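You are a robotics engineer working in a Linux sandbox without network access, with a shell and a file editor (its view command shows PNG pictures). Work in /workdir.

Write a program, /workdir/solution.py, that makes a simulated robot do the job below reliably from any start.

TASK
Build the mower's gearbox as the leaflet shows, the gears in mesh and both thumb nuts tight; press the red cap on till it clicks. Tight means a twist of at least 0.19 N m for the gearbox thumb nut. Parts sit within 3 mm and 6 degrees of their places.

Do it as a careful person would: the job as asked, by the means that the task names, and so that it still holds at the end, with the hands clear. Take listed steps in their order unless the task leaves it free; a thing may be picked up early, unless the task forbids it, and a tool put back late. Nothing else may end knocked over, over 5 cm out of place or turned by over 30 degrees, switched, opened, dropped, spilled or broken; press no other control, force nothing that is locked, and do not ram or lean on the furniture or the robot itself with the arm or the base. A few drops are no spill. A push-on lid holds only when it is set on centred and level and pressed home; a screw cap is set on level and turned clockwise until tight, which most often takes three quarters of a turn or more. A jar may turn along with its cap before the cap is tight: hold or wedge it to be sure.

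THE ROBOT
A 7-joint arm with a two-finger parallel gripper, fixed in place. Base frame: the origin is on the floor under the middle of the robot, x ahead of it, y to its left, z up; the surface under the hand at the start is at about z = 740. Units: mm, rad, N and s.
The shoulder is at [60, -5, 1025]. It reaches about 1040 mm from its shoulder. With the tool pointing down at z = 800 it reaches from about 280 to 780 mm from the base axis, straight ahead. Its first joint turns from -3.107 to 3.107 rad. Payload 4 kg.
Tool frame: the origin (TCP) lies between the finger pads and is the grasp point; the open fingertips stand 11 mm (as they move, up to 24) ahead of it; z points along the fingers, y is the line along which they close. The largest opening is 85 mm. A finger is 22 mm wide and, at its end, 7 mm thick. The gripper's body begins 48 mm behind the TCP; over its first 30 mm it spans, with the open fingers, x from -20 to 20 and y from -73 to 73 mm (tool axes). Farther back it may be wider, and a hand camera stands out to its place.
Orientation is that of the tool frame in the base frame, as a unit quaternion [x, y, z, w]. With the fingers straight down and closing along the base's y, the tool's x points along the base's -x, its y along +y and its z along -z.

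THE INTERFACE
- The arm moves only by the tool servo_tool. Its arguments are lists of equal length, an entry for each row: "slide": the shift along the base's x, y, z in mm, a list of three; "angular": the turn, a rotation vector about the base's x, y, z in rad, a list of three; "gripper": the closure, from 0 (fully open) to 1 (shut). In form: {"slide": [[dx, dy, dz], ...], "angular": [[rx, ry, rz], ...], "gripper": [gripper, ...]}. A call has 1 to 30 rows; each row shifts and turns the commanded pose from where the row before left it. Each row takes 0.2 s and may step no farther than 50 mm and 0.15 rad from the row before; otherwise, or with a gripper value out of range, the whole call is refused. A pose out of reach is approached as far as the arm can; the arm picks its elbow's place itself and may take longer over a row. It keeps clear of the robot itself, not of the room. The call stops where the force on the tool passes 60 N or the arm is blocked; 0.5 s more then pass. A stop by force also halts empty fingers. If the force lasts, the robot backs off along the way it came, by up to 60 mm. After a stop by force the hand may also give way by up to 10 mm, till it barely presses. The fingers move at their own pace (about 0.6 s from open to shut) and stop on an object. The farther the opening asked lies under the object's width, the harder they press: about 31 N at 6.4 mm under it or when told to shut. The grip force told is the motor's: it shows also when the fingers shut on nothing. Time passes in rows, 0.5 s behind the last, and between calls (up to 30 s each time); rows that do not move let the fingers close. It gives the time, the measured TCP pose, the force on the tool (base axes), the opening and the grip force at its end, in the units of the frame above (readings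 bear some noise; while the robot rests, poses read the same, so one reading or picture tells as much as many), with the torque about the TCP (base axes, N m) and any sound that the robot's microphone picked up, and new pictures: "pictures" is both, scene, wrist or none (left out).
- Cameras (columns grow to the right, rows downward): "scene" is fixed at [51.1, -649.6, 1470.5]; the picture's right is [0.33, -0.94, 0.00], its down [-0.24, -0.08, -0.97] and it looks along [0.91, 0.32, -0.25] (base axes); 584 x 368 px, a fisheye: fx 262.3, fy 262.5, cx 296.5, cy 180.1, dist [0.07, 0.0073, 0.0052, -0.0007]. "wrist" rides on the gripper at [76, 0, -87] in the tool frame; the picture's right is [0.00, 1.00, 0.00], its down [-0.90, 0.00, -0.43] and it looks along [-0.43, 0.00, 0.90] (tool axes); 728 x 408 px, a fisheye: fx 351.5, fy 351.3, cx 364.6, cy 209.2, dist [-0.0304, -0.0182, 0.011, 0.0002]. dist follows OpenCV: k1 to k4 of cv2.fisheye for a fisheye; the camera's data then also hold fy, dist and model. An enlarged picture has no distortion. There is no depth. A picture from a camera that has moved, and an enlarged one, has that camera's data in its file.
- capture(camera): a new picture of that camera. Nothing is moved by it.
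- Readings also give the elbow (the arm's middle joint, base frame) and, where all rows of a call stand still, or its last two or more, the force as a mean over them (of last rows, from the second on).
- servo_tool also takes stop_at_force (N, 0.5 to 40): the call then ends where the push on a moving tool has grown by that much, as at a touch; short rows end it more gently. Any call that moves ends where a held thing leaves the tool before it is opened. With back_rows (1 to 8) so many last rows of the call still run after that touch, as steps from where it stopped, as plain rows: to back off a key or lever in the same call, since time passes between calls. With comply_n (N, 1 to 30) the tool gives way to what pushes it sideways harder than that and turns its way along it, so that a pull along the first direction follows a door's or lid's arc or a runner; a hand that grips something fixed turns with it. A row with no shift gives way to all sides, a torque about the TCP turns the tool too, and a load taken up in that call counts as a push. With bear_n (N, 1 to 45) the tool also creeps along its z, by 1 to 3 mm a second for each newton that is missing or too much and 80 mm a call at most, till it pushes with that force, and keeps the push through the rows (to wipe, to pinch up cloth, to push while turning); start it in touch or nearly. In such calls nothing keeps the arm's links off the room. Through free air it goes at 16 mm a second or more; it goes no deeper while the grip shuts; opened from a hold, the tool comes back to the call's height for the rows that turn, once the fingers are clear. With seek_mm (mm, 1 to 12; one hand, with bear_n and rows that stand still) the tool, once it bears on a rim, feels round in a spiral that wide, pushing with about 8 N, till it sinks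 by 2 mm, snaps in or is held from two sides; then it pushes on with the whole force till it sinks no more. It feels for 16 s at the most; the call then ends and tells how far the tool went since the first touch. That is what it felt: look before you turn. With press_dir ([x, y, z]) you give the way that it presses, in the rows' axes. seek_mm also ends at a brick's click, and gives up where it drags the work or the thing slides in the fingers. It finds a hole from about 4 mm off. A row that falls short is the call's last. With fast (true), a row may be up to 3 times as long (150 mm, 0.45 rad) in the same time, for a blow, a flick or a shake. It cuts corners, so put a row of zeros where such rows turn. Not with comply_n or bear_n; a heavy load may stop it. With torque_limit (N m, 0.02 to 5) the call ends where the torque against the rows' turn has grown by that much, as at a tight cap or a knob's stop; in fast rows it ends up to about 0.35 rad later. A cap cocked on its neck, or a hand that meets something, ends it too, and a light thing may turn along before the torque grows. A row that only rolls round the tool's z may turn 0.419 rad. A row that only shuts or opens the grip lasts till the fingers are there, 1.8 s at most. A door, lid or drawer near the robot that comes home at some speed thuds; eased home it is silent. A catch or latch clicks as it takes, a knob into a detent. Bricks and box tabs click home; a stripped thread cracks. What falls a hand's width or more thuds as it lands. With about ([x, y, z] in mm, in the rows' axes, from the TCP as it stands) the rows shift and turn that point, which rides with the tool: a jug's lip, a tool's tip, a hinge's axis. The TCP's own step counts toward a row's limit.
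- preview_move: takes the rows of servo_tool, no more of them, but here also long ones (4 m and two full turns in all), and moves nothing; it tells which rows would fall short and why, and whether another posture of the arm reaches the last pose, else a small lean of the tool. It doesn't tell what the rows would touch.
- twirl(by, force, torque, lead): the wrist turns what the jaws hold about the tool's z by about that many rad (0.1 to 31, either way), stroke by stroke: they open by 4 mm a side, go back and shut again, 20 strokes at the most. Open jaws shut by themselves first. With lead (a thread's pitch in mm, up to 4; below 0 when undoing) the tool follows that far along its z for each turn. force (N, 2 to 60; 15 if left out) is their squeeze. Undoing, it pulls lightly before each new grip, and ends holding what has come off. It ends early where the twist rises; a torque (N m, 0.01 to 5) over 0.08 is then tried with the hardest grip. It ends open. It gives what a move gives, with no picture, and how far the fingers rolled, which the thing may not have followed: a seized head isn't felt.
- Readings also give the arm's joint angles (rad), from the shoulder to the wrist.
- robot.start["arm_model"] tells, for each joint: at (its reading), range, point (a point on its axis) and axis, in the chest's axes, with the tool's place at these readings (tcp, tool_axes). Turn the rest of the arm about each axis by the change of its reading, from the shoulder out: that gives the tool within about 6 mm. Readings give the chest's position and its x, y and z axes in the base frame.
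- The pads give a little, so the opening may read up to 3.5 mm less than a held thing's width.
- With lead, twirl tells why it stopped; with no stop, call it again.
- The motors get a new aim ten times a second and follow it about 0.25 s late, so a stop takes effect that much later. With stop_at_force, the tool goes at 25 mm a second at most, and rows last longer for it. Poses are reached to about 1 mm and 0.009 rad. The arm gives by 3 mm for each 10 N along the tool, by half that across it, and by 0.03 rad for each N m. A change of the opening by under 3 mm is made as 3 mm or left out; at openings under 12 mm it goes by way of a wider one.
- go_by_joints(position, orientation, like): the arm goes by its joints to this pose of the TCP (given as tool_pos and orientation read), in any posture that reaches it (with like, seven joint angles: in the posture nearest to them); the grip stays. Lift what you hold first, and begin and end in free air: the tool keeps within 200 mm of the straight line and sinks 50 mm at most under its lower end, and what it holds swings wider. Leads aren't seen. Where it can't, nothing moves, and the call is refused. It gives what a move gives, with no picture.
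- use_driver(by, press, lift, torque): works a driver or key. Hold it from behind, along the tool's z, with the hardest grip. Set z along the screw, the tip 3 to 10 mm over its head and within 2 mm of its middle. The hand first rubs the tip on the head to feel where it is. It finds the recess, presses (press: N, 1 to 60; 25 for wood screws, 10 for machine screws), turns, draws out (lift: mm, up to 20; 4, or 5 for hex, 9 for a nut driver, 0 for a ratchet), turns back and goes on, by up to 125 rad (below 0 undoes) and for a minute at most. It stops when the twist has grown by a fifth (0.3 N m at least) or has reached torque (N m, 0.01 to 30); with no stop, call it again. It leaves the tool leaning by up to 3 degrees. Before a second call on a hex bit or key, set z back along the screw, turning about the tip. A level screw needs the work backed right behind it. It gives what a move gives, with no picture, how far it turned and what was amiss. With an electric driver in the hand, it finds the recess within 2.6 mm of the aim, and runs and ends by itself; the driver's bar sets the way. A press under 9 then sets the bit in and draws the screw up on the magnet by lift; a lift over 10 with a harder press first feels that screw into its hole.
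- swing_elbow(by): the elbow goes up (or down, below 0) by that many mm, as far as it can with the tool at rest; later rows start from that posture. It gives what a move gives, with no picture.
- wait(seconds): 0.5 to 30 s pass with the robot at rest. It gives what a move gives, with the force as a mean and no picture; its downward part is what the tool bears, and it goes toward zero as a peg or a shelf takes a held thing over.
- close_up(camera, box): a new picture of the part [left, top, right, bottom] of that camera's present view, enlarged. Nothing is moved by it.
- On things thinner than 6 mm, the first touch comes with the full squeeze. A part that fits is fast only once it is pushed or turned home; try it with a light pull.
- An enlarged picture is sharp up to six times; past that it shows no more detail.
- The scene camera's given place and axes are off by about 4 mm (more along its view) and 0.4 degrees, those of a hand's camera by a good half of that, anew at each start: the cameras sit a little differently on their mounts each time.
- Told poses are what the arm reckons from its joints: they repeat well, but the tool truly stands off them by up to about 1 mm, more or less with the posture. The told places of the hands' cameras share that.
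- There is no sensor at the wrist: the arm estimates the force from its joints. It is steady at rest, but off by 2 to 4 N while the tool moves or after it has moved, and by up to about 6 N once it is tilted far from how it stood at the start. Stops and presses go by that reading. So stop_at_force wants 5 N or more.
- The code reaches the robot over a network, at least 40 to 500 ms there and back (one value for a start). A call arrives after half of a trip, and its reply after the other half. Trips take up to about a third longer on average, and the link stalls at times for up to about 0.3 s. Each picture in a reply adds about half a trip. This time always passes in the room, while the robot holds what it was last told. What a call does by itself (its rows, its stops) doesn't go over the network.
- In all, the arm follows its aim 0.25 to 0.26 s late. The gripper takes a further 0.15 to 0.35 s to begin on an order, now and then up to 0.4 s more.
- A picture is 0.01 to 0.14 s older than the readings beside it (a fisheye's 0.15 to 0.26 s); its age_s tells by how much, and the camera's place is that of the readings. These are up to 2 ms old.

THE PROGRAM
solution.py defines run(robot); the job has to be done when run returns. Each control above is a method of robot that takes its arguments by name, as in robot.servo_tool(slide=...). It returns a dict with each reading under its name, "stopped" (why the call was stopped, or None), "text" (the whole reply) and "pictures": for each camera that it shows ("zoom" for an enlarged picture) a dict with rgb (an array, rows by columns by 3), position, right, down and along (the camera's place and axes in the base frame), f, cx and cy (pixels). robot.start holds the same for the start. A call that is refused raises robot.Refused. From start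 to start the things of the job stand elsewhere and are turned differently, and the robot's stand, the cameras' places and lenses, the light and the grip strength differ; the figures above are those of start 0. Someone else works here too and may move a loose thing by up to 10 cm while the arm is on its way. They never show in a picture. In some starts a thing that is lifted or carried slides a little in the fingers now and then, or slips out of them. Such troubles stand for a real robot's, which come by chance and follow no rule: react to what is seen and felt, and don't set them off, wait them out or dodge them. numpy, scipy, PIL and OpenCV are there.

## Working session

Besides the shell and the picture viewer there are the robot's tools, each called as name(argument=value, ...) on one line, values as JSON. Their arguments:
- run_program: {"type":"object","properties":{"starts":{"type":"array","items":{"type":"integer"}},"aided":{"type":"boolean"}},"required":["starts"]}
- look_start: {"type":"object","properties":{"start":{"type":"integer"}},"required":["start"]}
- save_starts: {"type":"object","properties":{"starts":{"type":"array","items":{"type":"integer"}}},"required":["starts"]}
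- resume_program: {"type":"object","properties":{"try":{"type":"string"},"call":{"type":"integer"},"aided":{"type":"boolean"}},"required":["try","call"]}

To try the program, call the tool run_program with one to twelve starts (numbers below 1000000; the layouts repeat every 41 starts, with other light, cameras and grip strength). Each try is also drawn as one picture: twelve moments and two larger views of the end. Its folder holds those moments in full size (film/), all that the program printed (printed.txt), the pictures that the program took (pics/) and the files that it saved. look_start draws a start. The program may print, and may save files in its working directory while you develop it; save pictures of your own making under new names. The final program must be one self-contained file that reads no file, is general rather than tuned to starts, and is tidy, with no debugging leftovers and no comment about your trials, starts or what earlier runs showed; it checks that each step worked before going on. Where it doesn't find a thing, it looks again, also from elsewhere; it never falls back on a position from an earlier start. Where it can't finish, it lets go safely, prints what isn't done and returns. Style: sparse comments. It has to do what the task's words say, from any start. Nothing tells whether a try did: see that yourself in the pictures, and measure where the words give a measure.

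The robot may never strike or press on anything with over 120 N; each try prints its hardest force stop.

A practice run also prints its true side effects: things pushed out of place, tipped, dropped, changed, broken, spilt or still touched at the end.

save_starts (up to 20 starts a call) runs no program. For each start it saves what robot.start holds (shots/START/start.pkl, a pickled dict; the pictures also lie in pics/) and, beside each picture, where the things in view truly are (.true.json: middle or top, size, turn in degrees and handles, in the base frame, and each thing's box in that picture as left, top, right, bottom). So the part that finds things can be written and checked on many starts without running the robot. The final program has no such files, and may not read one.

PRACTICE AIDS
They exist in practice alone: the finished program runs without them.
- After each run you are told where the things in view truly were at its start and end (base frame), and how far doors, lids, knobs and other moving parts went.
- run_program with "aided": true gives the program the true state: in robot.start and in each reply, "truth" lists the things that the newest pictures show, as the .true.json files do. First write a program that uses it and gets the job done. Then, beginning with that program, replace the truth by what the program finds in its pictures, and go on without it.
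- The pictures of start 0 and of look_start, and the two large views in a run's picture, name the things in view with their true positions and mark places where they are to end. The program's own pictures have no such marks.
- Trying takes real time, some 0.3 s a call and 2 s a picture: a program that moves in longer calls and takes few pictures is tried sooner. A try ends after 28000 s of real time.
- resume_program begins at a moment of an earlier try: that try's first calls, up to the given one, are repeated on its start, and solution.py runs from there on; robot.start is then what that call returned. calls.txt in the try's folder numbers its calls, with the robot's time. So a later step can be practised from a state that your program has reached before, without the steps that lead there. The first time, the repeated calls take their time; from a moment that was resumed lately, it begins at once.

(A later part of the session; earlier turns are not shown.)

```bash
cd /workdir; cat dev/src/10_geom* dev/src/20_shape* dev/src/22_fix* dev/src/25_hand*
```

```text
"""Builds the mower gearbox as its leaflet shows, guided by the hand camera."""
from functools import cached_property, lru_cache

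import cv2
import numpy as np
from scipy.spatial.transform import Rotation

PI = np.pi
EX, EY, UP = np.eye(3)
BENCH_Z, PLATE_Z, FLOOR_Z, RIM_Z = 740.0, 748.0, 770.0, 826.0


class Failed(Exception):
    """A step did not work."""


# ---------------------------------------------------------------- geometry

def vec(*values):
    return np.array(values, float)


def unit(v):
    return v / (np.linalg.norm(v, axis=-1, keepdims=True) + 1e-12)


def wrap(angle, period=2 * PI):
    return (angle + period / 2) % period - period / 2


def turn(rotvec):
    return cv2.Rodrigues(np.asarray(rotvec, float))[0]


def rotvec_of(R):
    return Rotation.from_matrix(R).as_rotvec()


def heading(v):
    return np.arctan2(v[1], v[0])


def polar(radius, angle, z=0.0):
    return np.stack(np.broadcast_arrays(radius * np.cos(angle), radius * np.sin(angle), z), -1)


def grid(*axes):
    return np.stack(np.meshgrid(*axes, indexing="ij"), -1).reshape(-1, len(axes)).astype(float)


def span(half, step):
    n = int(round(half / step))
    return np.arange(-n, n + 1) * step


class Pose:
    def __init__(self, p=(0, 0, 0), R=None):
        self.p = np.array(p, float)
        self.R = np.eye(3) if R is None else R

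    @staticmethod
    def flat(x, y, z, yaw=0.0):
        return Pose((x, y, z), turn(UP * yaw))

    def __call__(self, points):
        return np.asarray(points, float) @ self.R.T + self.p

    def __matmul__(self, other):
        return Pose(self(other.p), self.R @ other.R)

    @property
    def inv(self):
        return Pose(-self.R.T @ self.p, self.R.T)

    @property
    def axis(self):
        return self.R[:, 2]

    @property
    def yaw(self):
        return heading(self.R[:, 0])

    def moved(self, shift):
        return Pose(self.p + shift, self.R)

    def turned(self, rotvec, about):
        R = turn(rotvec)
        return Pose(about + R @ (self.p - about), R @ self.R)


def ring(centre, radius, step):
    angle = np.linspace(0, 2 * PI, int(np.clip(2 * PI * radius / step, 10, 96)), endpoint=False)
    return polar(radius, angle) + centre, polar(1.0, angle + PI / 2)


def polyline(corners, step):
    points, tangents = [], []
    for a, b in zip(corners[:-1], corners[1:]):
        n = max(1, int(np.linalg.norm(b - a) / step))
        points.append(a + (b - a) * ((np.arange(n) + 0.5) / n)[:, None])
        tangents.append(np.tile(unit(b - a), (n, 1)))
    return np.vstack(points), np.vstack(tangents)


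def join(pieces):
    return tuple(np.concatenate(column) for column in zip(*pieces))


def rounded_box(x0, x1, y0, y1, radius, facets=6):
    middles = [(x1 - radius, y1 - radius), (x0 + radius, y1 - radius), (x0 + radius, y0 + radius), (x1 - radius, y0 + radius)]
    return np.vstack([polar(radius, (k + np.linspace(0, 1, facets + 1)) * PI / 2)[:, :2] + middle
                      for k, middle in enumerate(middles)])


def rectangle(x0, x1, y0, y1):
    return np.array([(x0, y0), (x1, y0), (x1, y1), (x0, y1)], float)


def circle(x, y, radius):
    return polar(radius, np.arange(24) * PI / 12)[:, :2] + (x, y)


def level(outline, z):
    return np.c_[outline, np.full(len(outline), z)]


def loop(outline, z):
    return level(np.vstack([outline, outline[:1]]), z)


def prism(outline, z0, z1):
    return np.vstack([level(outline, z0), level(outline, z1)])


def fill(image, points, value):
    hull = cv2.convexHull(np.round(np.clip(points, -2e4, 2e4) * 8).astype(np.int32))
    cv2.fillConvexPoly(image, hull, value, shift=3)


def disc(radius):
    return cv2.getStructuringElement(cv2.MORPH_ELLIPSE, (2 * int(round(radius)) + 1,) * 2)


class HeightMap:
    def __init__(self, blocks, low, high, cell, ground):
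        self.low, self.cell = np.array(low[:2], float), cell
        self.z = np.full(((np.array(high[:2]) - self.low) / cell + 1).astype(int)[::-1], ground, np.float32)
        for block in sorted(blocks, key=lambda b: b[:, 2].max()):
            fill(self.z, (block[:, :2] - self.low) / cell, float(block[:, 2].max()))

    def at(self, points, z=None):
        cells = np.round((points[..., :2] - self.low) / self.cell).astype(int)
        cells = np.clip(cells, 0, np.array(self.z.shape[::-1]) - 1)
        return (self.z if z is None else z)[cells[..., 1], cells[..., 0]]

    def grown(self, margin):
        return cv2.dilate(self.z, disc(margin / self.cell))

# ---------------------------------------------------------------- part models

COLOURS = ("brass", "orange", "red", "cream", "black", "steel", "green", "wood", "bench")


class Solid:
    clarity = 1.0  # how much of its outline shows in a good picture; polish and teeth lower it

    def marks(self, eye):
        return *self.edges(eye, self.size / 24), *self.skin(eye, self.size / 18)

    def hides(self, points, eye):
        """Which points the solid hides from the eye, all in its own axes."""
        way = unit(eye - points)
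        middle = np.sum((self.centre - points) * way, 1)
        near = np.maximum(middle - self.size / 2, self.slack)
        far = np.minimum(middle + self.size / 2, np.linalg.norm(eye - points, axis=1))
        steps = near[:, None] + np.maximum(far - near, 0)[:, None] * np.linspace(0, 1, 48) ** 2
        return self.holds(points[:, None] + way[:, None] * steps[..., None]).any(1)


class Shape(Solid):
    """A turned part. The outline runs out along the bottom, up and back in along the top;
    each corner is (radius, height, colour of the next face[, "hex"])."""
    slack = 0.25

    def __init__(self, outline, teeth=(), clarity=1.0):
        self.clarity = clarity
        self.rz = np.array([c[:2] for c in outline], float)
        self.colours = [c[2] for c in outline]
        self.hexagonal = [len(c) > 3 for c in outline]
        self.teeth = teeth
        self.height = self.rz[:, 1].max()
        self.radius = max([self.rz[:, 0].max()] + [t[2] for t in teeth])
        self.size = np.hypot(self.height, 2 * self.radius)
        self.centre = vec(0, 0, self.height / 2)
        self.run = np.roll(self.rz, -1, 0) - self.rz
        self.normal = unit(self.run[:, ::-1] * (1, -1))
        section = np.zeros((int(self.height * 10) + 3, int(self.radius * 10) + 3), np.uint8)
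        cv2.fillPoly(section, [np.round((self.rz * 10 + (0, 1)) * 8).astype(np.int32)], 1, shift=3)
        for _, root, tip, z0, z1 in teeth:
            section[int(z0 * 10) + 5:int(z1 * 10) - 20, int(root * 10) - 3:int(tip * 10) - 20] = 1
        self.section = section.astype(bool)

    def holds(self, q):
        rows = np.clip(np.round(q[..., 2] * 10 + 1).astype(int), 0, self.section.shape[0] - 1)
        cols = np.minimum(np.round(np.hypot(q[..., 0], q[..., 1]) * 10).astype(int), self.section.shape[1] - 1)
        return self.section[rows, cols]

    @cached_property
    def blocks(self):
        """Convex pieces that make up the envelope."""
        levels = np.unique(np.round(np.r_[self.hull[:, 1], np.arange(0, self.height, 14)]))
        pieces = []
        for z0, z1 in zip(levels[:-1], levels[1:]):
            radius = self.width_at(z0 + 0.45, z1 - 0.55) / 2
            if pieces and abs(pieces[-1][0] - radius) < 0.8 and z1 - pieces[-1][1] < 17:
                radius, z0 = max(radius, pieces[-1][0]), pieces.pop()[1]
            pieces.append((radius, z0, z1))
        return [prism(circle(0, 0, radius), z0, z1) for radius, z0, z1 in pieces]

    def edges(self, eye, step):
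        """Points and tangents of the round edges and silhouettes that show from the eye."""
        pieces = []
        for i, (r, z) in enumerate(self.rz):
            if r == 0:
                continue
            if not self.hexagonal[i]:
                P, T = ring(UP * z, r, step)
                out = unit(self.normal[i] + self.normal[i - 1])
                pieces.append((P, T, np.cross(T, UP) * out[0] + UP * out[1]))
            (dr, dz), (nr, nz) = self.run[i], self.normal[i]
            if dz > 2 and not (self.hexagonal[i] and self.hexagonal[(i + 1) % len(self.rz)]):
                cosine = (r * nr - nz * (eye[2] - z)) / (nr * np.hypot(*eye[:2]) + 1e-9)
                for side in (-1, 1) if abs(cosine) < 0.95 else ():
                    a = heading(eye) + side * np.arccos(cosine)
                    P, T = polyline(np.array([polar(r, a, z), polar(r + dr, a, z + dz)]), step)
                    pieces.append((P, T, np.tile(polar(nr, a, nz), (len(P), 1))))
        P, T, out = join(pieces)
        show = ~self.hides(P + 0.2 * out, eye)
        return P[show], T[show]

    def skin(self, eye, step):
        """Surface points that show from the eye, with their colours."""
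        pieces = []
        for (r, z), (dr, dz), (nr, nz), colour in zip(self.rz, self.run, self.normal, self.colours):
            length = np.hypot(dr, dz)
            if colour is None or length < 2:
                continue
            n = max(1, int(length / step))
            for t in (np.arange(n) + 0.5) / n:
                P, T = ring(UP * (z + t * dz), r + t * dr, step)
                out = np.cross(T, UP) * nr + UP * nz
                facing = np.sum(out * unit(eye - P), 1) > 0.3
                pieces.append((P[facing] + 0.15 * out[facing], np.full(facing.sum(), COLOURS.index(colour))))
        P, colour = join(pieces)
        show = ~self.hides(P, eye)
        return P[show], colour[show]

    @lru_cache(maxsize=4096)
    def stock_marks(self, slope, nearness):
        eye, step = turn(EY * slope * 0.05)[:, 2] * 1.2 ** nearness + self.centre, max(self.size / 24, 2.0)
        return *self.edges(eye, step), *self.skin(eye, 1.3 * step)

    def marks(self, eye):
        """Sparse edges and skin, for scoring many poses."""
        way = eye - self.centre
        P, T, S, colour = self.stock_marks(round(np.arccos(unit(way)[2]) / 0.05), round(np.log(np.linalg.norm(way)) / np.log(1.2)))
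        R = turn(UP * -heading(way))
        return P @ R, T @ R, S @ R, colour

    def tooth_edges(self, which):
        count, root, tip, _, z = self.teeth[which]
        flank = np.array([(root + 0.8, 1.9, z - 2.5), (tip - 3.2, 1.7, z - 2.5), (tip - 0.2, 0.6, z - 2.5)])
        ridge = np.array([(root + 0.5, 0, z), (tip - 1.2, 0, z)])
        P, T = join([polyline(line, 1.0) for line in (flank, flank * (1, -1, 1), ridge)])
        spins = [turn(UP * 2 * PI * k / count) for k in range(count)]
        return join([(P @ R.T, T @ R.T) for R in spins])

    def hex_edges(self):
        rings = [(r, z) for (r, z), flag in zip(self.rz, self.hexagonal) if flag]
        r, z = max(rings, key=lambda c: (round(c[0], 1), c[1]))
        corners = polar(r / np.cos(PI / 6), np.arange(7) * PI / 3, z)
        return join([polyline(corners, 0.5)] + [polyline(np.array([c, c - 6 * UP]), 1.0) for c in corners[:6]])

    @cached_property
    def hull(self):
        """(radius, height) corners of the envelope, teeth included."""
        return np.vstack([self.rz] + [[(t[2], t[3]), (t[2], t[4])] for t in self.teeth])

    def width_at(self, z0, z1):
        rows = self.section[max(int(z0 * 10) + 1, 1):int(z1 * 10) + 2]
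        radius = np.flatnonzero(rows.any(0)).max(initial=0) / 10
        return 2 * max([radius] + [t[2] for t in self.teeth if t[3] < z1 and t[4] > z0])

    def lowest(self, tilt):
        """Height of the lowest point over the origin, with the axis so far from upright."""
        return np.min(self.hull[:, 1] * np.cos(tilt) - self.hull[:, 0] * np.sin(tilt))

    def resting(self, x, y, z, tilt=0.0, yaw=0.0):
        R = turn(UP * yaw) @ turn(EY * tilt)
        foot = R @ self.centre * (1, 1, 0)
        return Pose(vec(x, y, z - self.lowest(tilt)) - foot, R)


def sleeve(colour, height):
    return Shape([(7.53, 0, colour), (10.47, 0, colour), (10.95, 0.5, colour), (10.95, height - 0.5, colour),
                  (10.47, height, colour), (7.53, height, colour), (6.22, height - 1.3, None), (6.22, 1.3, colour)])


def pin(colour, radius, height, bevel, clarity):
    return Shape([(0, 0, colour), (radius - bevel, 0, colour), (radius, bevel, colour),
                  (radius, height - bevel, colour), (radius - bevel, height, colour), (0, height, None)], (), clarity)


SHAPES = {
    "bushing": Shape([(7.0, 0, "brass"), (9.0, 0, "brass"), (9.92, 1, "brass"), (9.92, 14, "brass"),
                      (13.94, 14, "brass"), (13.94, 21.5, "brass"), (13.5, 22, "brass"), (7.67, 22, "brass"),
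                      (6.17, 20.5, None), (6.17, 0.8, "brass")]),
    "dowel pin": pin("black", 4, 28, 1.2, 1.0),
    "plain shaft": pin("steel", 6, 80, 1.8, 0.72),
    "output shaft": Shape([(0, 0, "steel"), (4.5, 0, "steel"), (5.95, 1.5, "steel"), (5.95, 22.3, "black"),
                           (10.43, 22.3, "black"), (10.43, 48.5, "black"), (7, 48.5, "steel", "hex"),
                           (7, 66, "steel", "hex"), (5.95, 68.5, "steel", "hex"), (5.95, 68.6, "steel"),
                           (6, 78.1, "steel"), (4.24, 80, "steel"), (0, 80, None)]),
    "input shaft": Shape([(0, 0, "steel"), (4.5, 0, "steel"), (5.95, 1.5, "steel"), (5.95, 22, "steel"),
                          (14.05, 22, None), (14.05, 33.8, "steel"), (5.95, 33.8, "steel"), (5.95, 81.5, "steel"),
                          (4.75, 81.5, "steel", "hex"), (4.75, 97.5, "steel", "hex"), (3.53, 100, "steel", "hex"),
                          (3.53, 100.1, "steel"), (3.53, 107, "steel"), (2.5, 108, "steel"), (0, 108, None)],
                         teeth=[(12, 14.25, 20.7, 22, 33.8)], clarity=0.7),
    "short spacer": sleeve("cream", 9),
    "long spacer": sleeve("orange", 22),
    "double gear": Shape([(7.45, 0, "steel"), (38.1, 0, None), (38.1, 10, "steel"), (14.2, 10, None),
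                          (14.2, 24, "steel"), (7.45, 24, "steel"), (6.2, 22.7, None), (6.2, 1.3, "steel")],
                         teeth=[(28, 38.25, 44.7, 0, 10), (12, 14.25, 20.7, 10, 24)], clarity=0.78),
    "bronze gear": Shape([(7.3, 0, "brass", "hex"), (37.9, 0, None), (37.9, 10, "brass"), (14.95, 10, "brass"),
                          (14.95, 18.2, "brass"), (14.2, 19, "brass"), (7.3, 19, None, "hex")],
                         teeth=[(28, 38.25, 44.7, 0, 10)], clarity=0.85),
    "thumb nut": Shape([(5.35, 0, "brass"), (8.47, 0, "brass"), (8.96, 0.5, "brass"), (8.96, 20, "black"),
                        (12.7, 20, "black"), (12.7, 30.9, "black"), (11.65, 32, "black"), (0, 32, None),
                        (0, 18, None), (4.27, 18, None), (4.27, 1.1, "brass")], clarity=0.85),
    "pulley": Shape([(5, 0, "black", "hex"), (28, 0, None), (28, 1.55, "black"), (20, 7, "black"),
                     (28, 12.45, None), (27.95, 14, "black"), (12.2, 14, "steel"), (12.2, 17, "steel"),
                     (11.37, 17.8, "steel"), (5, 17.8, None, "hex")]),
    "red cap": Shape([(3.6, 0, "red"), (9, 0, "red"), (9, 11, "red"), (8, 12, "red"), (0, 12, None), (0, 8, None),
                      (3.6, 8, None)]),
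}


class Fixture(Solid):
    """A larger thing: convex blocks, edge lines, round edges (x, y, z, radius) and coloured lines."""
    slack = 0.0
    teeth = ()

    def __init__(self, blocks, lines, rounds=(), stripes=()):
        self.blocks, self.lines, self.rounds, self.stripes = blocks, lines, rounds, stripes
        low, high = np.vstack(blocks).min(0), np.vstack(blocks).max(0)
        self.centre, self.size = (low + high) / 2, np.linalg.norm(high - low)
        self.relief = HeightMap(blocks, low - 3, high + 3, 1.0, -1e3)
        self.core = cv2.erode(self.relief.z, np.ones((3, 3), np.uint8))
        self.bottom = low[2]

    def holds(self, q):
        return (q[..., 2] < self.relief.at(q, self.core) - 0.6) & (q[..., 2] > self.bottom)

    @lru_cache(maxsize=None)
    def all_edges(self, step):
        return join([polyline(line, step) for line in self.lines]
                    + [ring(vec(x, y, z), radius, step / 2) for x, y, z, radius in self.rounds])

    def edges(self, eye, step):
        P, T = self.all_edges(max(round(step), 1))
        show = ~self.hides(P, eye)
        return P[show], T[show]

    def skin(self, eye, step):
        pieces = [(polyline(line, step)[0], COLOURS.index(colour)) for colour, line in self.stripes]
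        P, colour = join([(P, np.full(len(P), colour)) for P, colour in pieces])
        show = ~self.hides(P, eye)
        return P[show], colour[show]


AXLES = (0.0, 60.0, 120.0, 180.0)
STUDS = (-47.0, 247.0)
DOWELS = ((40.0, -60.9), (195.0, 60.9))
STUD_Z = 840.0


def housing_model():
    outer, inner = rounded_box(-39, 239, -56.1, 56.1, 32), rounded_box(-33.9, 233.9, -50.95, 50.95, 27)
    plate = rounded_box(-72, 272, -74, 74, 6)
    walls = [prism(np.vstack([outer[[k - 1, k]], inner[[k - 1, k]]]), PLATE_Z, RIM_Z) for k in range(len(outer))]
    blocks = [prism(plate, BENCH_Z, PLATE_Z), prism(outer, PLATE_Z, FLOOR_Z)]
    blocks += [prism(rectangle(u - 1.5, u + 1.5, -59.3, -55), PLATE_Z, 820) for u in (80, 114, 148, 182)]
    blocks += [prism(circle(*at, 9.7), PLATE_Z, RIM_Z) for at in DOWELS]
    blocks += [prism(circle(u, 0, r), PLATE_Z, z) for u in STUDS for r, z in ((12, RIM_Z), (4, STUD_Z))]
    blocks += [prism(circle(u, v, 8), PLATE_Z, PLATE_Z + 7) for u in (-58, 258) for v in (-60, 60)]
    rounds = [(u, 0, FLOOR_Z, r) for u, r in zip(AXLES, (11.45, 7.4, 7.4, 11.45))]
    rounds += [(*at, RIM_Z, r) for at in DOWELS for r in (4.03, 9.7)] + [(u, 0, RIM_Z, 12) for u in STUDS]
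    return Fixture(walls + blocks, [loop(outer, RIM_Z), loop(inner, RIM_Z), loop(plate, PLATE_Z - 0.5)], rounds,
                   [("steel", loop((outer + inner) / 2, RIM_Z)), ("steel", loop(rectangle(-15, 215, -25, 25), FLOOR_Z))])


def cover_model():
    outline = np.array([(-60, 0), (-58.5, 6), (-30, 45.8), (-22.5, 52), (-13, 55.5), (195, 71), (200, 69.5), (230, 46),
                        (258.3, 6.3), (260, 0), (258.3, -6.3), (230, -46), (222.7, -51.7), (213, -55.5), (39.5, -71),
                        (-15, -55), (-22.7, -51.8), (-30, -45.8), (-58.5, -6)])
    handle = rectangle(84, 96, -35, 35)
    rounds = [(u, 0, 5, 6.45) for u in AXLES] + [(u, 0, 5, 4.56) for u in STUDS] + [(*at, 5, 4.2) for at in DOWELS]
    return Fixture([prism(outline, 0, 5), prism(handle, 5, 24)], [loop(outline, 5), loop(rectangle(85, 95, -34, 34), 24)], rounds,
                   [("green", loop((outline - (100, 0)) * (0.86, 0.7) + (100, 0), 5))])


RACK = ((0, 0), (42, 0))
RACK_TOP, RACK_DEPTH = 24.0, 16.0


def rack_model():
    outline = rectangle(-16, 188, -68, 24)
    rounds = [(x, 0, RACK_TOP, 6.3) for x in (0, 42, 98, 158)] + [(x, -48, RACK_TOP, 4.1) for x in (20, 70)]
    return Fixture([prism(outline, 0, RACK_TOP)], [loop(outline, RACK_TOP)], rounds,
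                   [("wood", loop(rectangle(-8, 180, -60, 16), RACK_TOP))])


def leaflet_model():
    width, lean, height = 210.0, 152.0, 262.0

    def frame(margin):
        k = margin / np.hypot(lean, height)
        return np.array([(x * (width - margin), t * lean, t * height) for x, t in ((-1, 1), (-1, k), (1, k), (1, 1))])

    strips = [np.vstack([grid((-width, width), (y,), (0, y / lean * height)) for y in (y0, y0 + lean / 19)])
              for y0 in np.arange(19) * lean / 19]
    stand = prism(rectangle(-width - 10, width + 10, 45, 200), 0, 6)
    model = Fixture(strips + [stand], [frame(0)], (), [("steel", frame(5)), ("bench", frame(0)[1:3] - 6 * EY)])
    model.core = model.core - 25
    return model


MODELS = {**SHAPES, "housing": housing_model(), "cover": cover_model(), "rack": rack_model(), "leaflet": leaflet_model()}


FLAT = vec(8, 8, 0.02, 2e-4, 2e-4, 0.3)
LYING = vec(6, 6, 0.5, 0.03, 0.03, 0.3)


class Thing:
    def __init__(self, kind, pose, trust=1.0):
        self.kind, self.model, self.pose, self.trust = kind, MODELS[kind], pose, trust
        self.inspected = False

    @property
    def centre(self):
        return self.pose(self.model.centre)

    @property
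    def tilt(self):
        return np.arccos(np.clip(self.pose.axis[2], -1, 1))

    @property
    def freedom(self):
        """How freely its pose may be fitted: a part that lies may rest on something."""
        return FLAT if abs(self.pose.axis[2]) > 0.99 else LYING

    @property
    def blocks(self):
        return [self.pose(block) for block in self.model.blocks]

    def hides(self, points, eye):
        way, gap = unit(eye - points), self.centre - points
        near = np.linalg.norm(np.cross(gap, way), axis=1) < self.model.size / 2
        if near.any():
            near[near] = self.model.hides(self.pose.inv(points[near]), self.pose.inv(eye))
        return near

# ---------------------------------------------------------------- the hand

DOWN = np.diag([1.0, -1.0, -1.0])
LENS = vec(76, 0, -87)
SIGHT = unit(vec(-0.43, 0, 0.903))
FREE_SIGHT = 0.25  # a line of sight that passes well clear of the fingers, in rad from the tool's z
FULL_OPENING = 85.0


def facing(yaw, pitch=0.0):
    """Fingers down with the camera on the yaw side; pitch lifts the camera's side."""
    return turn(UP * yaw) @ DOWN @ turn(EY * pitch)


def fingertip(opening):
    """How far the fingertips stand ahead of the TCP."""
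    return np.sqrt(57.5 ** 2 - (opening / 2 - 5.7) ** 2) - 33.0


def finger_plates(opening):
    """One half of the gripper as (half width in x, outline in y and z)."""
    y, z = opening / 2, fingertip(opening)
    swing = 0.7 - np.arcsin((y - 5.7) / 57.5)
    ky, kz, _ = vec(30.6, -83.5, 0) + turn(UP * swing) @ vec(31.5, -3.7, 0)
    return [(8.0, [(y + 7, z - 6.5), (y + 13, z - 8), (y + 14.5, z - 40), (y + 7, z - 40)]),
            (11.0, [(y, z), (y + 7, z), (y + 7, z - 38), (y, z - 38)]),
            (13.5, [(y + 2, z - 40), (y + 14, z - 39), (y + 29, z - 46), (y + 31.5, z - 51), (ky + 6, kz + 1),
                    (ky + 3, kz - 6), (25, -85)]),
            (19.5, [(y + 2, z - 41), (y + 12, z - 40), (y + 14, z - 46), (20, -80), (7, -80)]),
            (20.0, [(0, -49), (18, -49), (43, -75), (43, -92), (0, -92)])]


def box_skin(x0, x1, y0, y1, z0, z1, step):
    limits = np.array([(x0, x1), (y0, y1), (z0, z1)], float)
    P = grid(*[np.linspace(a, b, int((b - a) / step) + 2) for a, b in limits])
    return P[(P[:, :, None] == limits).any((1, 2))]


BODY = np.vstack([box_skin(-60, -33, -19, 19, -125, -75, 8), box_skin(57, 105, -19, 19, -120, -76, 8),
                  box_skin(30, 89, -53, 53, -168, -135, 10), ring(UP * -87, 30, 7)[0]]
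                 + [ring(UP * z, 43 if z > -200 else 52, 8)[0] for z in (-90, -110, -140, -180, *range(-210, -380, -30))])


@lru_cache(maxsize=None)
def hand_points(opening):
    half = []
    for width, outline in finger_plates(opening):
        corners = np.array([(0, y, z) for y, z in outline + outline[:1]], float)
        edge = np.vstack([corners, polyline(corners, 4.0)[0]])
        half += [edge + EX * x for x in np.linspace(-width, width, int(width / 3) + 2)]
    half = np.vstack(half)
    return np.vstack([half, half * (1, -1, 1), BODY])


@lru_cache(maxsize=None)
def hand_widths(opening):
    table = np.zeros((260, 170), np.float32)
    for width, outline in finger_plates(opening):
        cv2.fillPoly(table, [np.round((np.array(outline) + (0, 100)) * 2).astype(np.int32)], width + 1)
    return cv2.dilate(table, np.ones((5, 5), np.uint8), anchor=(4, 2))


def hand_hides(points, opening):
    """Which points, given in the tool's axes, the gripper hides from its camera."""
    ray = points - LENS
    run = np.maximum(-ray[:, :1], 1e-3)
    xs = np.linspace(-20, 20, 21)
    share = (LENS[0] - xs) / run
    rows = np.clip((LENS[2] + ray[:, 2:] * share + 100) * 2, 0, 259).astype(int)
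    cols = np.minimum(np.abs(ray[:, 1:2]) * share * 2, 169).astype(int)
    return ((hand_widths(round(opening))[rows, cols] > np.abs(xs)) & (share < 1)).any(1)
```

```bash
cd /workdir; cat dev/src/30_view* dev/src/50_arm* dev/src/55_motion*
```

```text
# ---------------------------------------------------------------- pictures

def sample(image, uv):
    uv = uv.astype(np.float32)
    return cv2.remap(image, uv[..., 0], uv[..., 1], cv2.INTER_LINEAR, borderMode=cv2.BORDER_REPLICATE)


def ramp(x, low, high):
    return np.clip((x - low) / (high - low), 0, 1)


class Camera:
    """What is learnt of the hand camera: how it sits on its mount, its colour cast and how blue it sees the bench."""

    def __init__(self):
        self.mount(np.zeros(6))
        self.cast = np.zeros(2, np.float32)
        self.bench = 0.4

    def mount(self, error):
        self.error, self.correction = error, Pose(error[:3], turn(error[3:]))


class View:
    def __init__(self, picture, camera, tool, opening):
        self.rgb = picture["rgb"]
        self.camera, self.tool, self.opening = camera, tool, opening
        u, _, vt = np.linalg.svd(np.array([picture[k] for k in ("right", "down", "along")], float).T)
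        self.told = Pose(picture["position"], u @ vt)
        self.f = picture["f"]
        self.middle = vec(picture["cx"], picture["cy"])
        self.rows, self.cols = self.rgb.shape[:2]
        self.fields = {}

    @property
    def pose(self):
        return self.told @ self.camera.correction

    @property
    def eye(self):
        return self.pose.p

    def project(self, points):
        pose = self.pose
        q = (points - pose.p) @ pose.R
        return q[..., :2] / np.maximum(q[..., 2:], 1.0) * self.f + self.middle

    def on_plane(self, uv, z):
        pose = self.pose
        q = (np.asarray(uv, float) - self.middle) / self.f
        rays = np.concatenate([q, np.ones_like(q[..., :1])], -1) @ pose.R.T
        return pose.p + rays * ((z - pose.p[2]) / np.minimum(rays[..., 2:], -1e-3))

    def scale(self, point):
        """Pixels to a millimetre at this point."""
        return self.f / max((point - self.eye) @ self.pose.axis, 1.0)

    def inside(self, uv, margin=2):
        return ((uv >= margin) & (uv < (self.cols - 1 - margin, self.rows - 1 - margin))).all(-1)

    def pixels(self, uv):
        cols = np.clip(np.round(uv[..., 0]).astype(int), 0, self.cols - 1)
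        return np.clip(np.round(uv[..., 1]).astype(int), 0, self.rows - 1) * self.cols + cols

    def trace(self, P, T):
        """Picture positions and unit normals of edge points."""
        uv = self.project(P)
        along = unit(self.project(P + 0.05 * T) - uv)
        return uv, along[..., ::-1] * (1, -1)

    @cached_property
    def tone(self):
        return np.log(self.rgb.astype(np.float32) + 14)

    def hues(self):
        """Blueness, greenness and log brightness of each pixel."""
        r, g, b = np.log(cv2.GaussianBlur(self.rgb.astype(np.float32), (0, 0), 1.0) + 6).reshape(-1, 3).T
        return b - r - self.camera.cast[0], g - (r + b) / 2 - self.camera.cast[1], (r + g + b) / 3

    @cached_property
    def likeness(self):
        """How much each pixel looks like each of the colours."""
        blue, green, light = self.hues()

        def band(x, low, high, soft):
            return ramp(x, low - soft, low) * ramp(-x, -high - soft, -high)

        bench = band(blue / self.camera.bench, 0.62, 2, 0.2) * band(green, -0.1, 0.14, 0.08)
        light = light - (np.median(light[bench > 0.9]) if np.mean(bench > 0.9) > 0.03 else np.percentile(light, 60))
        grey = band(blue / self.camera.bench, -0.6, 0.5, 0.35) * band(green, -0.12, 0.12, 0.1)
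        glare = 0.8 * (self.rgb[..., 0].ravel() > 240)
        maps = {"brass": np.maximum(band(blue, -3, -0.7, 0.35) * band(green + 0.25 * blue, -0.13, 0.3, 0.1), glare),
                "orange": band(blue, -3, -0.7, 0.35) * band(green + 0.1 * blue, -0.36, -0.04, 0.1),
                "red": band(blue, -3, -0.6, 0.35) * band(green, -3, -0.38, 0.15),
                "cream": band(blue, -0.45, 0.05, 0.12) * (0.3 + 0.7 * band(light, 0.2, 3, 0.4)),
                "black": np.maximum(band(blue, -0.3, 0.45, 0.2) * band(light, -5, -0.55, 0.35), 0.6 * grey),
                "steel": grey, "bench": bench,
                "green": band(green, 0.22, 2, 0.1) * band(blue, -0.3, 1, 0.2),
                "wood": band(blue, -1.1, -0.45, 0.15) * band(green, 0, 0.22, 0.08)}
        return np.stack([(255 * maps[colour]).astype(np.uint8) for colour in COLOURS], 1)

    def shows(self, points, others=()):
        """Which points are in the picture, and hidden neither by the gripper nor by the other things."""
        show = self.inside(self.project(points)) & ~hand_hides(self.tool.inv(points), self.opening)
        for thing in others:
            if show.any():
                show[show] = ~thing.hides(points[show], self.eye)
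        return show

    def silhouette(self, blocks, grow=0):
        mask = np.zeros((self.rows, self.cols), np.uint8)
        for block in blocks:
            if ((block - self.eye) @ self.told.axis).min() > 5:
                fill(mask, self.project(block), 1)
        return cv2.dilate(mask, disc(grow)) > 0

    @cached_property
    def foreground(self):
        """Pixels that show neither the bench nor the gripper."""
        light = self.tone.mean(2)
        contrast = np.abs(cv2.GaussianBlur(light, (0, 0), 1.0) - cv2.GaussianBlur(light, (0, 0), 5.0))
        other = (self.likeness[:, COLOURS.index("bench")].reshape(light.shape) < 100) | (contrast > 0.14)
        plates = [self.tool([(x, side * y, z) for x in (-width, width) for y, z in outline])
                  for width, outline in finger_plates(self.opening) for side in (-1, 1)]
        return other & ~self.silhouette(plates, 0.022 * self.f)

    def field(self, blur):
        """Edge direction as a doubled-angle vector, of unit length where the edge is clear."""
        blur = 2 ** (round(2 * np.log2(max(blur, 1))) / 2)
        if blur not in self.fields:
            smooth = cv2.GaussianBlur(self.tone, (0, 0), blur)
            gx, gy = (cv2.Sobel(smooth, cv2.CV_32F, *d, scale=blur / 8) for d in ((1, 0), (0, 1)))
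            xx, yy, xy = (gx * gx).sum(2), (gy * gy).sum(2), (gx * gy).sum(2)
            self.fields[blur] = (np.dstack([xx - yy, 2 * xy]) / (xx + yy + 0.05 ** 2)[..., None]).reshape(-1, 2)
        return self.fields[blur]

    def agreement(self, P, T, blur):
        """How well the picture's edges run along these edge points, from -1 to 1 for each."""
        uv, n = self.trace(P, T)
        doubled = self.field(blur)[self.pixels(uv)]
        value = doubled[..., 0] * (n[..., 0] ** 2 - n[..., 1] ** 2) + doubled[..., 1] * 2 * n[..., 0] * n[..., 1]
        return value * self.inside(uv)

    def snap(self, uv, normal, reach):
        """Distance along each normal to the edge next to it, and that edge's weight."""
        stride = max(1.0, reach / 8)
        steps = span(reach + 2 * stride, stride / 2)
        along = normal[:, ::-1] * (1, -1)
        line = uv[:, None] + normal[:, None] * steps[:, None]
        profile = sum(sample(self.tone, line + along[:, None] * side * stride) for side in (-2, -1, 0, 1, 2)) / 5
        profile = cv2.GaussianBlur(profile, (9, 1), 1.5)
        slope = np.linalg.norm(profile[:, 2:] - profile[:, :-2], axis=2)
        before, here, after = slope[:, :-2], slope[:, 1:-1], slope[:, 2:]
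        strength = here / (here + 0.06)
        merit = strength * ((here >= before) & (here > after)) * np.exp(-0.5 * (steps[2:-2] / (0.7 * reach)) ** 2)
        best = np.arange(len(uv)), merit.argmax(1)
        fine = 0.5 * (before - after)[best] / np.minimum((before - 2 * here + after)[best], -1e-6)
        weight = strength[best] * (merit[best] > 0) * (here[best] > 0.015) * self.inside(uv, reach)
        return steps[2:-2][best[1]] + np.clip(fine, -1, 1) * stride / 2, weight


def fit(views, edges, place, start, spread, reaches):
    """Fits parameters so that a model's edges lie on the pictures' edges.

    place(x) gives the model's pose, edges(view, pose) its visible points and tangents;
    spread is the parameters' prior deviation, reaches the search widths in pixels."""
    start, spread = np.array(start, float), np.array(spread, float)
    x = start.copy()
    support = 0.0
    for reach in reaches:
        pose, matches = place(x), []
        for view in views:
            P, T = edges(view, pose)
            if len(P):
                uv, normal = view.trace(pose(P), T @ pose.R.T)
                offset, weight = view.snap(uv, normal, reach)
                matches.append((view, P, normal, np.sum(uv * normal, 1) + offset, weight))
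        if not matches:
            break
        weight = np.concatenate([m[4] for m in matches])

        def misfit(values):
            at = place(values)
            return np.concatenate([np.sum(v.project(at(P)) * n, 1) - aim for v, P, n, aim, _ in matches])

        error = misfit(x)
        J = np.stack([misfit(x + d) - error for d in np.diag(spread * 1e-3)], 1) * 1e3
        step, width = np.zeros(len(x)), max(0.3 * reach, 0.8)
        for _ in range(5):
            w = weight / (1 + ((error + J @ step) / width) ** 2) ** 2 / (3 * width) ** 2
            step = -np.linalg.solve(J.T @ (J * w[:, None]) + np.eye(len(x)), J.T @ (w * error) + (x - start) / spread)
        x += step * spread
        support = np.mean((np.abs(error + J @ step) < 1.5 * width) * np.minimum(2 * weight, 1))
    place(x)
    return x, support


def match(views, model, pose, shifts, coarse, others=()):
    """Scores from 0 to 1 for the model at the pose moved by each shift, and the share of it that is in sight."""
    sums, counts, whole = np.zeros((2, len(shifts))), np.zeros((2, 1)), 0
    moves = (shifts - shifts.mean(0)).astype(np.float32)
    pose = pose.moved(shifts.mean(0))
    for view in views:
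        if not view.inside(view.project(pose(model.centre)), -model.size / 3 * view.scale(pose.p + model.centre)):
            continue
        camera = view.pose
        P, T, S, colour = model.marks(pose.inv(camera.p))
        whole = max(whole, len(P))
        points = pose(np.vstack([P, S]))
        show = view.shows(points, others)
        q = ((points[show] - camera.p) @ camera.R).astype(np.float32) + (moves @ camera.R.astype(np.float32))[:, None]
        uv = q[..., :2] * (np.float32(view.f) / np.maximum(q[..., 2:], 1)) + view.middle.astype(np.float32)
        pixels, inside = view.pixels(uv), view.inside(uv)
        n = show[:len(P)].sum()
        _, normal = view.trace(points[show][:n], T[show[:len(P)]] @ pose.R.T)
        doubled = np.c_[normal[:, 0] ** 2 - normal[:, 1] ** 2, 2 * normal[:, 0] * normal[:, 1]].astype(np.float32)
        field = view.field(0.5 * coarse * view.scale(pose(model.centre)))[pixels[:, :n]]
        sums[0] += np.einsum("ijk,jk,ij->i", field, doubled, inside[:, :n])
        sums[1] += np.sum(view.likeness[pixels[:, n:], colour[show[len(P):]]] * inside[:, n:], 1) / 255
        counts += [[n], [show.sum() - n]]
    edges, colours = sums / (counts + [[0.1 * whole + 1], [1]])
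    return np.maximum(edges, 0) * (0.3 + 0.7 * colours) / model.clarity, counts[0, 0] / max(whole, 1)


def visible_edges(model, others=(), step=None):
    def edges(view, pose):
        P, T = model.edges(pose.inv(view.eye), step or max(model.size / 90, 0.8))
        show = view.shows(pose(P), others)
        return P[show], T[show]
    return edges


def refine(views, model, pose, spread, reach, others=()):
    """The pose fitted to the pictures from up to reach mm away; spread is in mm and rad, in the base's axes."""
    centre = pose(model.centre)
    pixels = reach * max(view.scale(centre) for view in views)
    reaches = np.geomspace(max(pixels, 3.0), 2.0, 4 + (pixels > 12) + (pixels > 24))

    def place(x):
        return pose.turned(x[3:], centre).moved(x[:3])

    return place(fit(views, visible_edges(model, others), place, np.zeros(6), spread, reaches)[0])


def score(views, model, pose, others=()):
    coarse = max(0.8, min(np.linalg.norm(view.eye - pose(model.centre)) for view in views) / 280)
    value, in_sight = match(views, model, pose, np.zeros((1, 3)), coarse, others)
    return value[0], in_sight


def search(views, model, poses, shifts, coarse, others=(), spread=FLAT, tries=3):
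    """The best (score, pose) among the poses, each moved by each shift and the likeliest ones refined."""
    rough = []
    for pose in poses:
        values, _ = match(views, model, pose, shifts, coarse, others)
        rough.append((values.max(), pose.moved(shifts[values.argmax()])))
    rough.sort(key=lambda r: -r[0])
    fine = [refine(views, model, pose, spread, 1.5 * coarse, others) for value, pose in rough[:tries] if value > 0.08]
    return max([(score(views, model, pose, others)[0], pose) for pose in fine], key=lambda r: r[0], default=(0.0, poses[0]))


def phase(views, thing, lines, count, others=()):
    """The turn about a part's axis at which its teeth or flats fit the pictures best, and how clearly they do."""
    angles = np.arange(48) * 2 * PI / count / 48
    values = np.zeros(len(angles))
    for view in views:
        blur = 0.3 * view.scale(thing.centre)
        for k, angle in enumerate(angles):
            pose = thing.pose @ Pose.flat(0, 0, 0, angle)
            P, T = pose(lines[0]), lines[1] @ pose.R.T
            show = view.shows(P, others) & ~thing.hides(P + 0.6 * unit(view.eye - P), view.eye)
            values[k] += view.agreement(P[show], T[show], blur).sum() / (show.sum() + 10) / len(views)
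    values = sum(np.roll(values, k) * w for k, w in zip(range(-2, 3), (1, 2, 3, 2, 1))) / 9
    return angles[values.argmax()], values.max() - np.median(values)


def patch(half, step):
    return grid(span(half, step), span(half, step), (0,))


def spun(model, x, y, z, yaws):
    """A fixture's poses with its middle over (x, y)."""
    return [Pose.flat(x, y, z, yaw).moved(-turn(UP * yaw) @ model.centre * (1, 1, 0)) for yaw in yaws]

# ---------------------------------------------------------------- the arm

UPPER_ARM, FOREARM, WRIST_BACK = 420.8, 314.3, 310.0
FAST, SLOW = 45.0, 12.0


class Arm:
    def __init__(self, robot):
        self.robot = robot
        self.reading = robot.start
        self.shoulder = (np.array(robot.start["chest position"]) + robot.start["arm_model"]["point"][0]) * (1, 1, 0)
        self.shoulder[2] = robot.start["chest position"][2]
        self.lens = robot.start["pictures"]["wrist"]
        self.lens_at = self.pose.inv(self.lens["position"])
        self.camera = Camera()
        self.closure = 0.0
        self.at_rest = True

    @property
    def pose(self):
        return Pose(self.reading["tool_pos"], Rotation.from_quat(self.reading["orientation"]).as_matrix())

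    @property
    def opening(self):
        return float(np.clip(self.reading["grip_width"], 0, FULL_OPENING))

    @property
    def force(self):
        return np.array(self.reading["wrist_force"])

    def azimuth(self, point):
        return heading(point - self.shoulder)

    def wrist(self, pose):
        return pose.p - WRIST_BACK * pose.axis - self.shoulder

    def joints(self, pose):
        """The elbow-up posture for a pose."""
        w = self.wrist(pose)
        d = np.clip(np.linalg.norm(w), 120, UPPER_ARM + FOREARM - 0.1)
        lift = np.arctan2(np.hypot(*w[:2]), w[2]) - np.arccos((UPPER_ARM ** 2 + d ** 2 - FOREARM ** 2) / (2 * UPPER_ARM * d))
        elbow = np.arccos((d ** 2 - UPPER_ARM ** 2 - FOREARM ** 2) / (2 * UPPER_ARM * FOREARM))
        M = (turn(UP * heading(w)) @ turn(EY * (lift + elbow))).T @ pose.R
        return vec(heading(w), lift, 0, elbow, -heading(M[:, 2]), np.arccos(np.clip(M[2, 2], -1, 1)),
                   np.arctan2(M[2, 1], M[2, 0]))

    def ease(self, pose):
        """From 1 well inside the joints' ranges down to 0 at their ends, and below that beyond them."""
        q = self.joints(pose)
        return min(1.0, (729 - np.linalg.norm(self.wrist(pose))) / 40, (q[1] - 0.03) / 0.15, (2.47 - q[3]) / 0.2,
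                   (1.5 - abs(q[4])) / 0.6, (q[5] - 0.2) / 0.3, (1.98 - q[5]) / 0.15, (2.7 - abs(q[6])) / 0.3)

    def within_reach(self, pose):
        """The pose, shifted towards or away from the robot as far as the arm needs."""
        outward = unit(self.wrist(pose) * (1, 1, 0))
        for _ in range(90):
            q = self.joints(pose)
            if np.linalg.norm(self.wrist(pose)) > 728 or q[5] > 1.98:
                pose = pose.moved(-4 * outward)
            elif q[1] < 0.06 or q[3] > 2.47:
                pose = pose.moved(4 * outward)
            else:
                break
        return pose

    def swing(self, start, end):
        """Poses from start to end round the robot, rolling the way that the last joint allows."""
        def split(pose):
            w = self.wrist(pose)
            R = turn(UP * -heading(w)) @ pose.R
            tilt = unit(np.cross(-UP, R[:, 2])) * np.arccos(np.clip(-R[2, 2], -1, 1))
            roll, last = heading((turn(-tilt) @ R)[:, 0]), self.joints(pose)[6]
            return vec(np.hypot(*w[:2]), heading(w), w[2], last + wrap(roll - last), *tilt)

        a, b = split(start), split(end)
        change = np.abs(b - a)
        length = np.linalg.norm(change[:3] * (1, max(a[0], b[0]), 1)) + WRIST_BACK * np.linalg.norm(change[4:])
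        poses = []
        for s in np.linspace(a, b, int(max(length / 40, (change[1] + change[3]) / 0.13)) + 2)[1:]:
            R = turn(UP * s[1]) @ turn(s[4:]) @ facing(s[3])
            poses.append(Pose(self.shoulder + polar(*s[:3]) + WRIST_BACK * R[:, 2], R))
        return poses

    def call(self, control, **arguments):
        self.reading = getattr(self.robot, control)(**arguments)
        self.at_rest = control == "wait"
        return self.reading["stopped"]

    def rows(self, rows, **options):
        """Runs (shift, turn) rows; gives the reason if they were stopped."""
        for first in range(0, len(rows), 30):
            part = rows[first:first + 30]
            stopped = self.call("servo_tool", slide=[np.asarray(r[0], float).tolist() for r in part],
                                angular=[np.asarray(r[1], float).tolist() for r in part],
                                gripper=[self.closure] * len(part), **options)
            if stopped:
                return stopped
        return None

    @staticmethod
    def stretch(shift=(0, 0, 0), spin=(0, 0, 0), step=SLOW, swivel=0.14):
        shift, spin = np.array(shift, float), np.array(spin, float)
        n = int(max(np.linalg.norm(shift) / step, np.linalg.norm(spin) / swivel)) + 1
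        return [(shift / n, spin / n)] * n

    def follow(self, legs, rest=0, **options):
        """Goes through (pose, step length) legs."""
        rows, last = [], self.pose
        for pose, step in legs:
            rows += self.stretch(pose.p - last.p, rotvec_of(pose.R @ last.R.T), step)
            last = pose
        stopped = self.rows(rows + self.stretch() * rest, **options)
        self.at_rest = rest > 0 and not stopped
        return stopped

    def go(self, pose, step=SLOW, **options):
        return self.follow([(pose, step)], **options)

    def shift(self, shift, step=SLOW, **options):
        return self.rows(self.stretch(shift, step=step), **options)

    def set_opening(self, opening):
        closure = float(np.clip(1 - opening / FULL_OPENING, 0, 1))
        if closure != self.closure:
            self.closure = closure
            self.at_rest = not self.rows(self.stretch() * 3)

    def untwist(self):
        """Brings the arm back to its elbow-up posture, should it have drifted from it."""
        like = self.joints(self.pose)
        if abs(self.reading["joint angles"][2]) > 0.25:
            self.call("swing_elbow", by=150)
        if np.abs(like - self.reading["joint angles"]).max() > 0.9:
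            self.call("go_by_joints", position=self.reading["tool_pos"], orientation=self.reading["orientation"],
                      like=like.tolist())

    def viewpoint(self, target, distance, yaw, pitch):
        R = facing(yaw, pitch)
        return Pose(target - R @ (LENS + turn(EY * -FREE_SIGHT)[:, 2] * distance), R)

    def look(self, target, radius):
        """An enlarged picture of what lies within the radius of the target."""
        if not self.at_rest:
            self.call("wait", seconds=0.5)
        tool = self.pose
        x, y, z = (tool.inv(target) - LENS) @ np.array([EY, np.cross(SIGHT, EY), SIGHT]).T
        angle = np.arctan2(np.hypot(x, y), z)
        bent = angle * np.polyval([*self.lens["dist"][::-1], 1], angle ** 2)
        middle = unit(vec(x, y)) * bent * self.lens["f"] + (self.lens["cx"], self.lens["cy"])
        size = vec(*self.lens["rgb"].shape[1::-1])
        half = np.clip(np.arctan2(radius, np.linalg.norm((x, y, z))) * self.lens["f"], 50, size / 2)
        middle = np.clip(middle, half, size - half)
        box = np.round([*(middle - half), *(middle + half)]).astype(int).tolist()
        picture = self.robot.close_up(camera="wrist", box=box)["pictures"]["zoom"]
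        return View({**picture, "position": tool(self.lens_at)}, self.camera, tool, self.opening)

class Clearance:
    """Tells how far points stay from the things round a place."""
    MARGINS = (1.0, 2.0, 4.0, 7.0, 11.0)

    def __init__(self, blocks, centre):
        self.map = HeightMap(blocks, centre - 330, centre + 330, 1.0, BENCH_Z)
        self.levels = [self.map.grown(margin) + 0.9 for margin in self.MARGINS]

    def __call__(self, points):
        kept = 0.0
        for margin, heights in zip(self.MARGINS, self.levels):
            if (self.map.at(points, heights) > points[:, 2]).any():
                break
            kept = margin
        return kept

    def blocks_sight(self, eye, target):
        ray = target + np.linspace(0.05, 1, 40)[:, None] * (eye - target)
        return (self.map.at(ray) > ray[:, 2]).any()


class Pilot:
    """Moves the hand over the things on the bench."""

    def __init__(self, arm, obstacles):
        self.arm, self.obstacles = arm, obstacles

    def rise(self, pose, height):
        heights = np.linspace(pose.p[2], height, int(max(height - pose.p[2], 0) / 30) + 2)[1:]
        return [self.arm.within_reach(pose.moved(UP * max(z - pose.p[2], 0))) for z in heights]

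    def travel(self, target, load=np.zeros((0, 3))):
        """Goes up, across and down to the target; load holds points of what is carried, in the tool's axes."""
        arm, start = self.arm, self.arm.pose
        room = HeightMap(self.obstacles(), arm.shoulder - 1400, arm.shoulder + 1400, 4.0, BENCH_Z)
        tops = room.grown(20) + 18
        points = np.vstack([hand_points(round(arm.opening))[::3], load])

        def intrusion(pose):
            if any(np.linalg.norm((pose.p - end.p)[:2]) < 3 and np.allclose(pose.R, end.R, atol=0.02) for end in (start, target)):
                return 0.0
            P = pose(points)
            return max(0.0, np.max(room.at(P, tops) - P[:, 2]))

        routes = []
        for height in np.arange(min(start.p[2], target.p[2]), max(1130, start.p[2] + 1), 35):
            up, down = self.rise(start, height), self.rise(target, height)
            across = arm.swing(up[-1], down[-1])
            routes.append((sum(map(intrusion, up + across + down)), up, across, down))
            if routes[-1][0] == 0:
                break
        _, up, across, down = min(routes, key=lambda route: route[0])
        stopped = arm.follow([(pose, FAST) for pose in up + across])
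        if not stopped:
            arm.untwist()
            legs = [(pose, SLOW if pose.p[2] < target.p[2] + 35 else 2 * SLOW) for pose in down[::-1] + [target]]
            stopped = arm.follow(legs, rest=2)
        if stopped or np.linalg.norm(arm.pose.p - target.p) > 15:
            raise Failed(f"the hand did not get through ({stopped})")

    def view_from(self, target, distance, radius, yaws=None, slant=0.0, lowest=0.0, without=None):
        """Looks at the target from about that far, slanted so much from straight above."""
        arm = self.arm
        clearance = Clearance(self.obstacles(), target)
        screen = Clearance(self.obstacles(without), target) if without else None
        if yaws is None:
            yaws = arm.azimuth(target) + vec(0, 0.8, -0.8, 1.6, -1.6, 2.3, -2.3)
        options = []
        for k, yaw in enumerate(yaws):
            for extra in (0, 0.15, -0.15, 0.3, -0.3, 0.45, 0.6, 0.8):
                for farther in (1, 1.25, 1.6):
                    pose = arm.viewpoint(target, distance * farther, yaw, FREE_SIGHT - slant + extra)
                    if arm.ease(pose) > 0.15 and pose.p[2] > lowest:
                        hidden = bool(screen) and screen.blocks_sight(pose(LENS), target)
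                        options.append((abs(extra) + 0.02 * k + farther + hidden, pose))
        for _, pose in sorted(options, key=lambda option: option[0]):
            if clearance(pose(hand_points(round(arm.opening))) - 20 * UP) > 10:
                self.travel(pose)
                return arm.look(target, radius)
        raise Failed("no place to look from")
```

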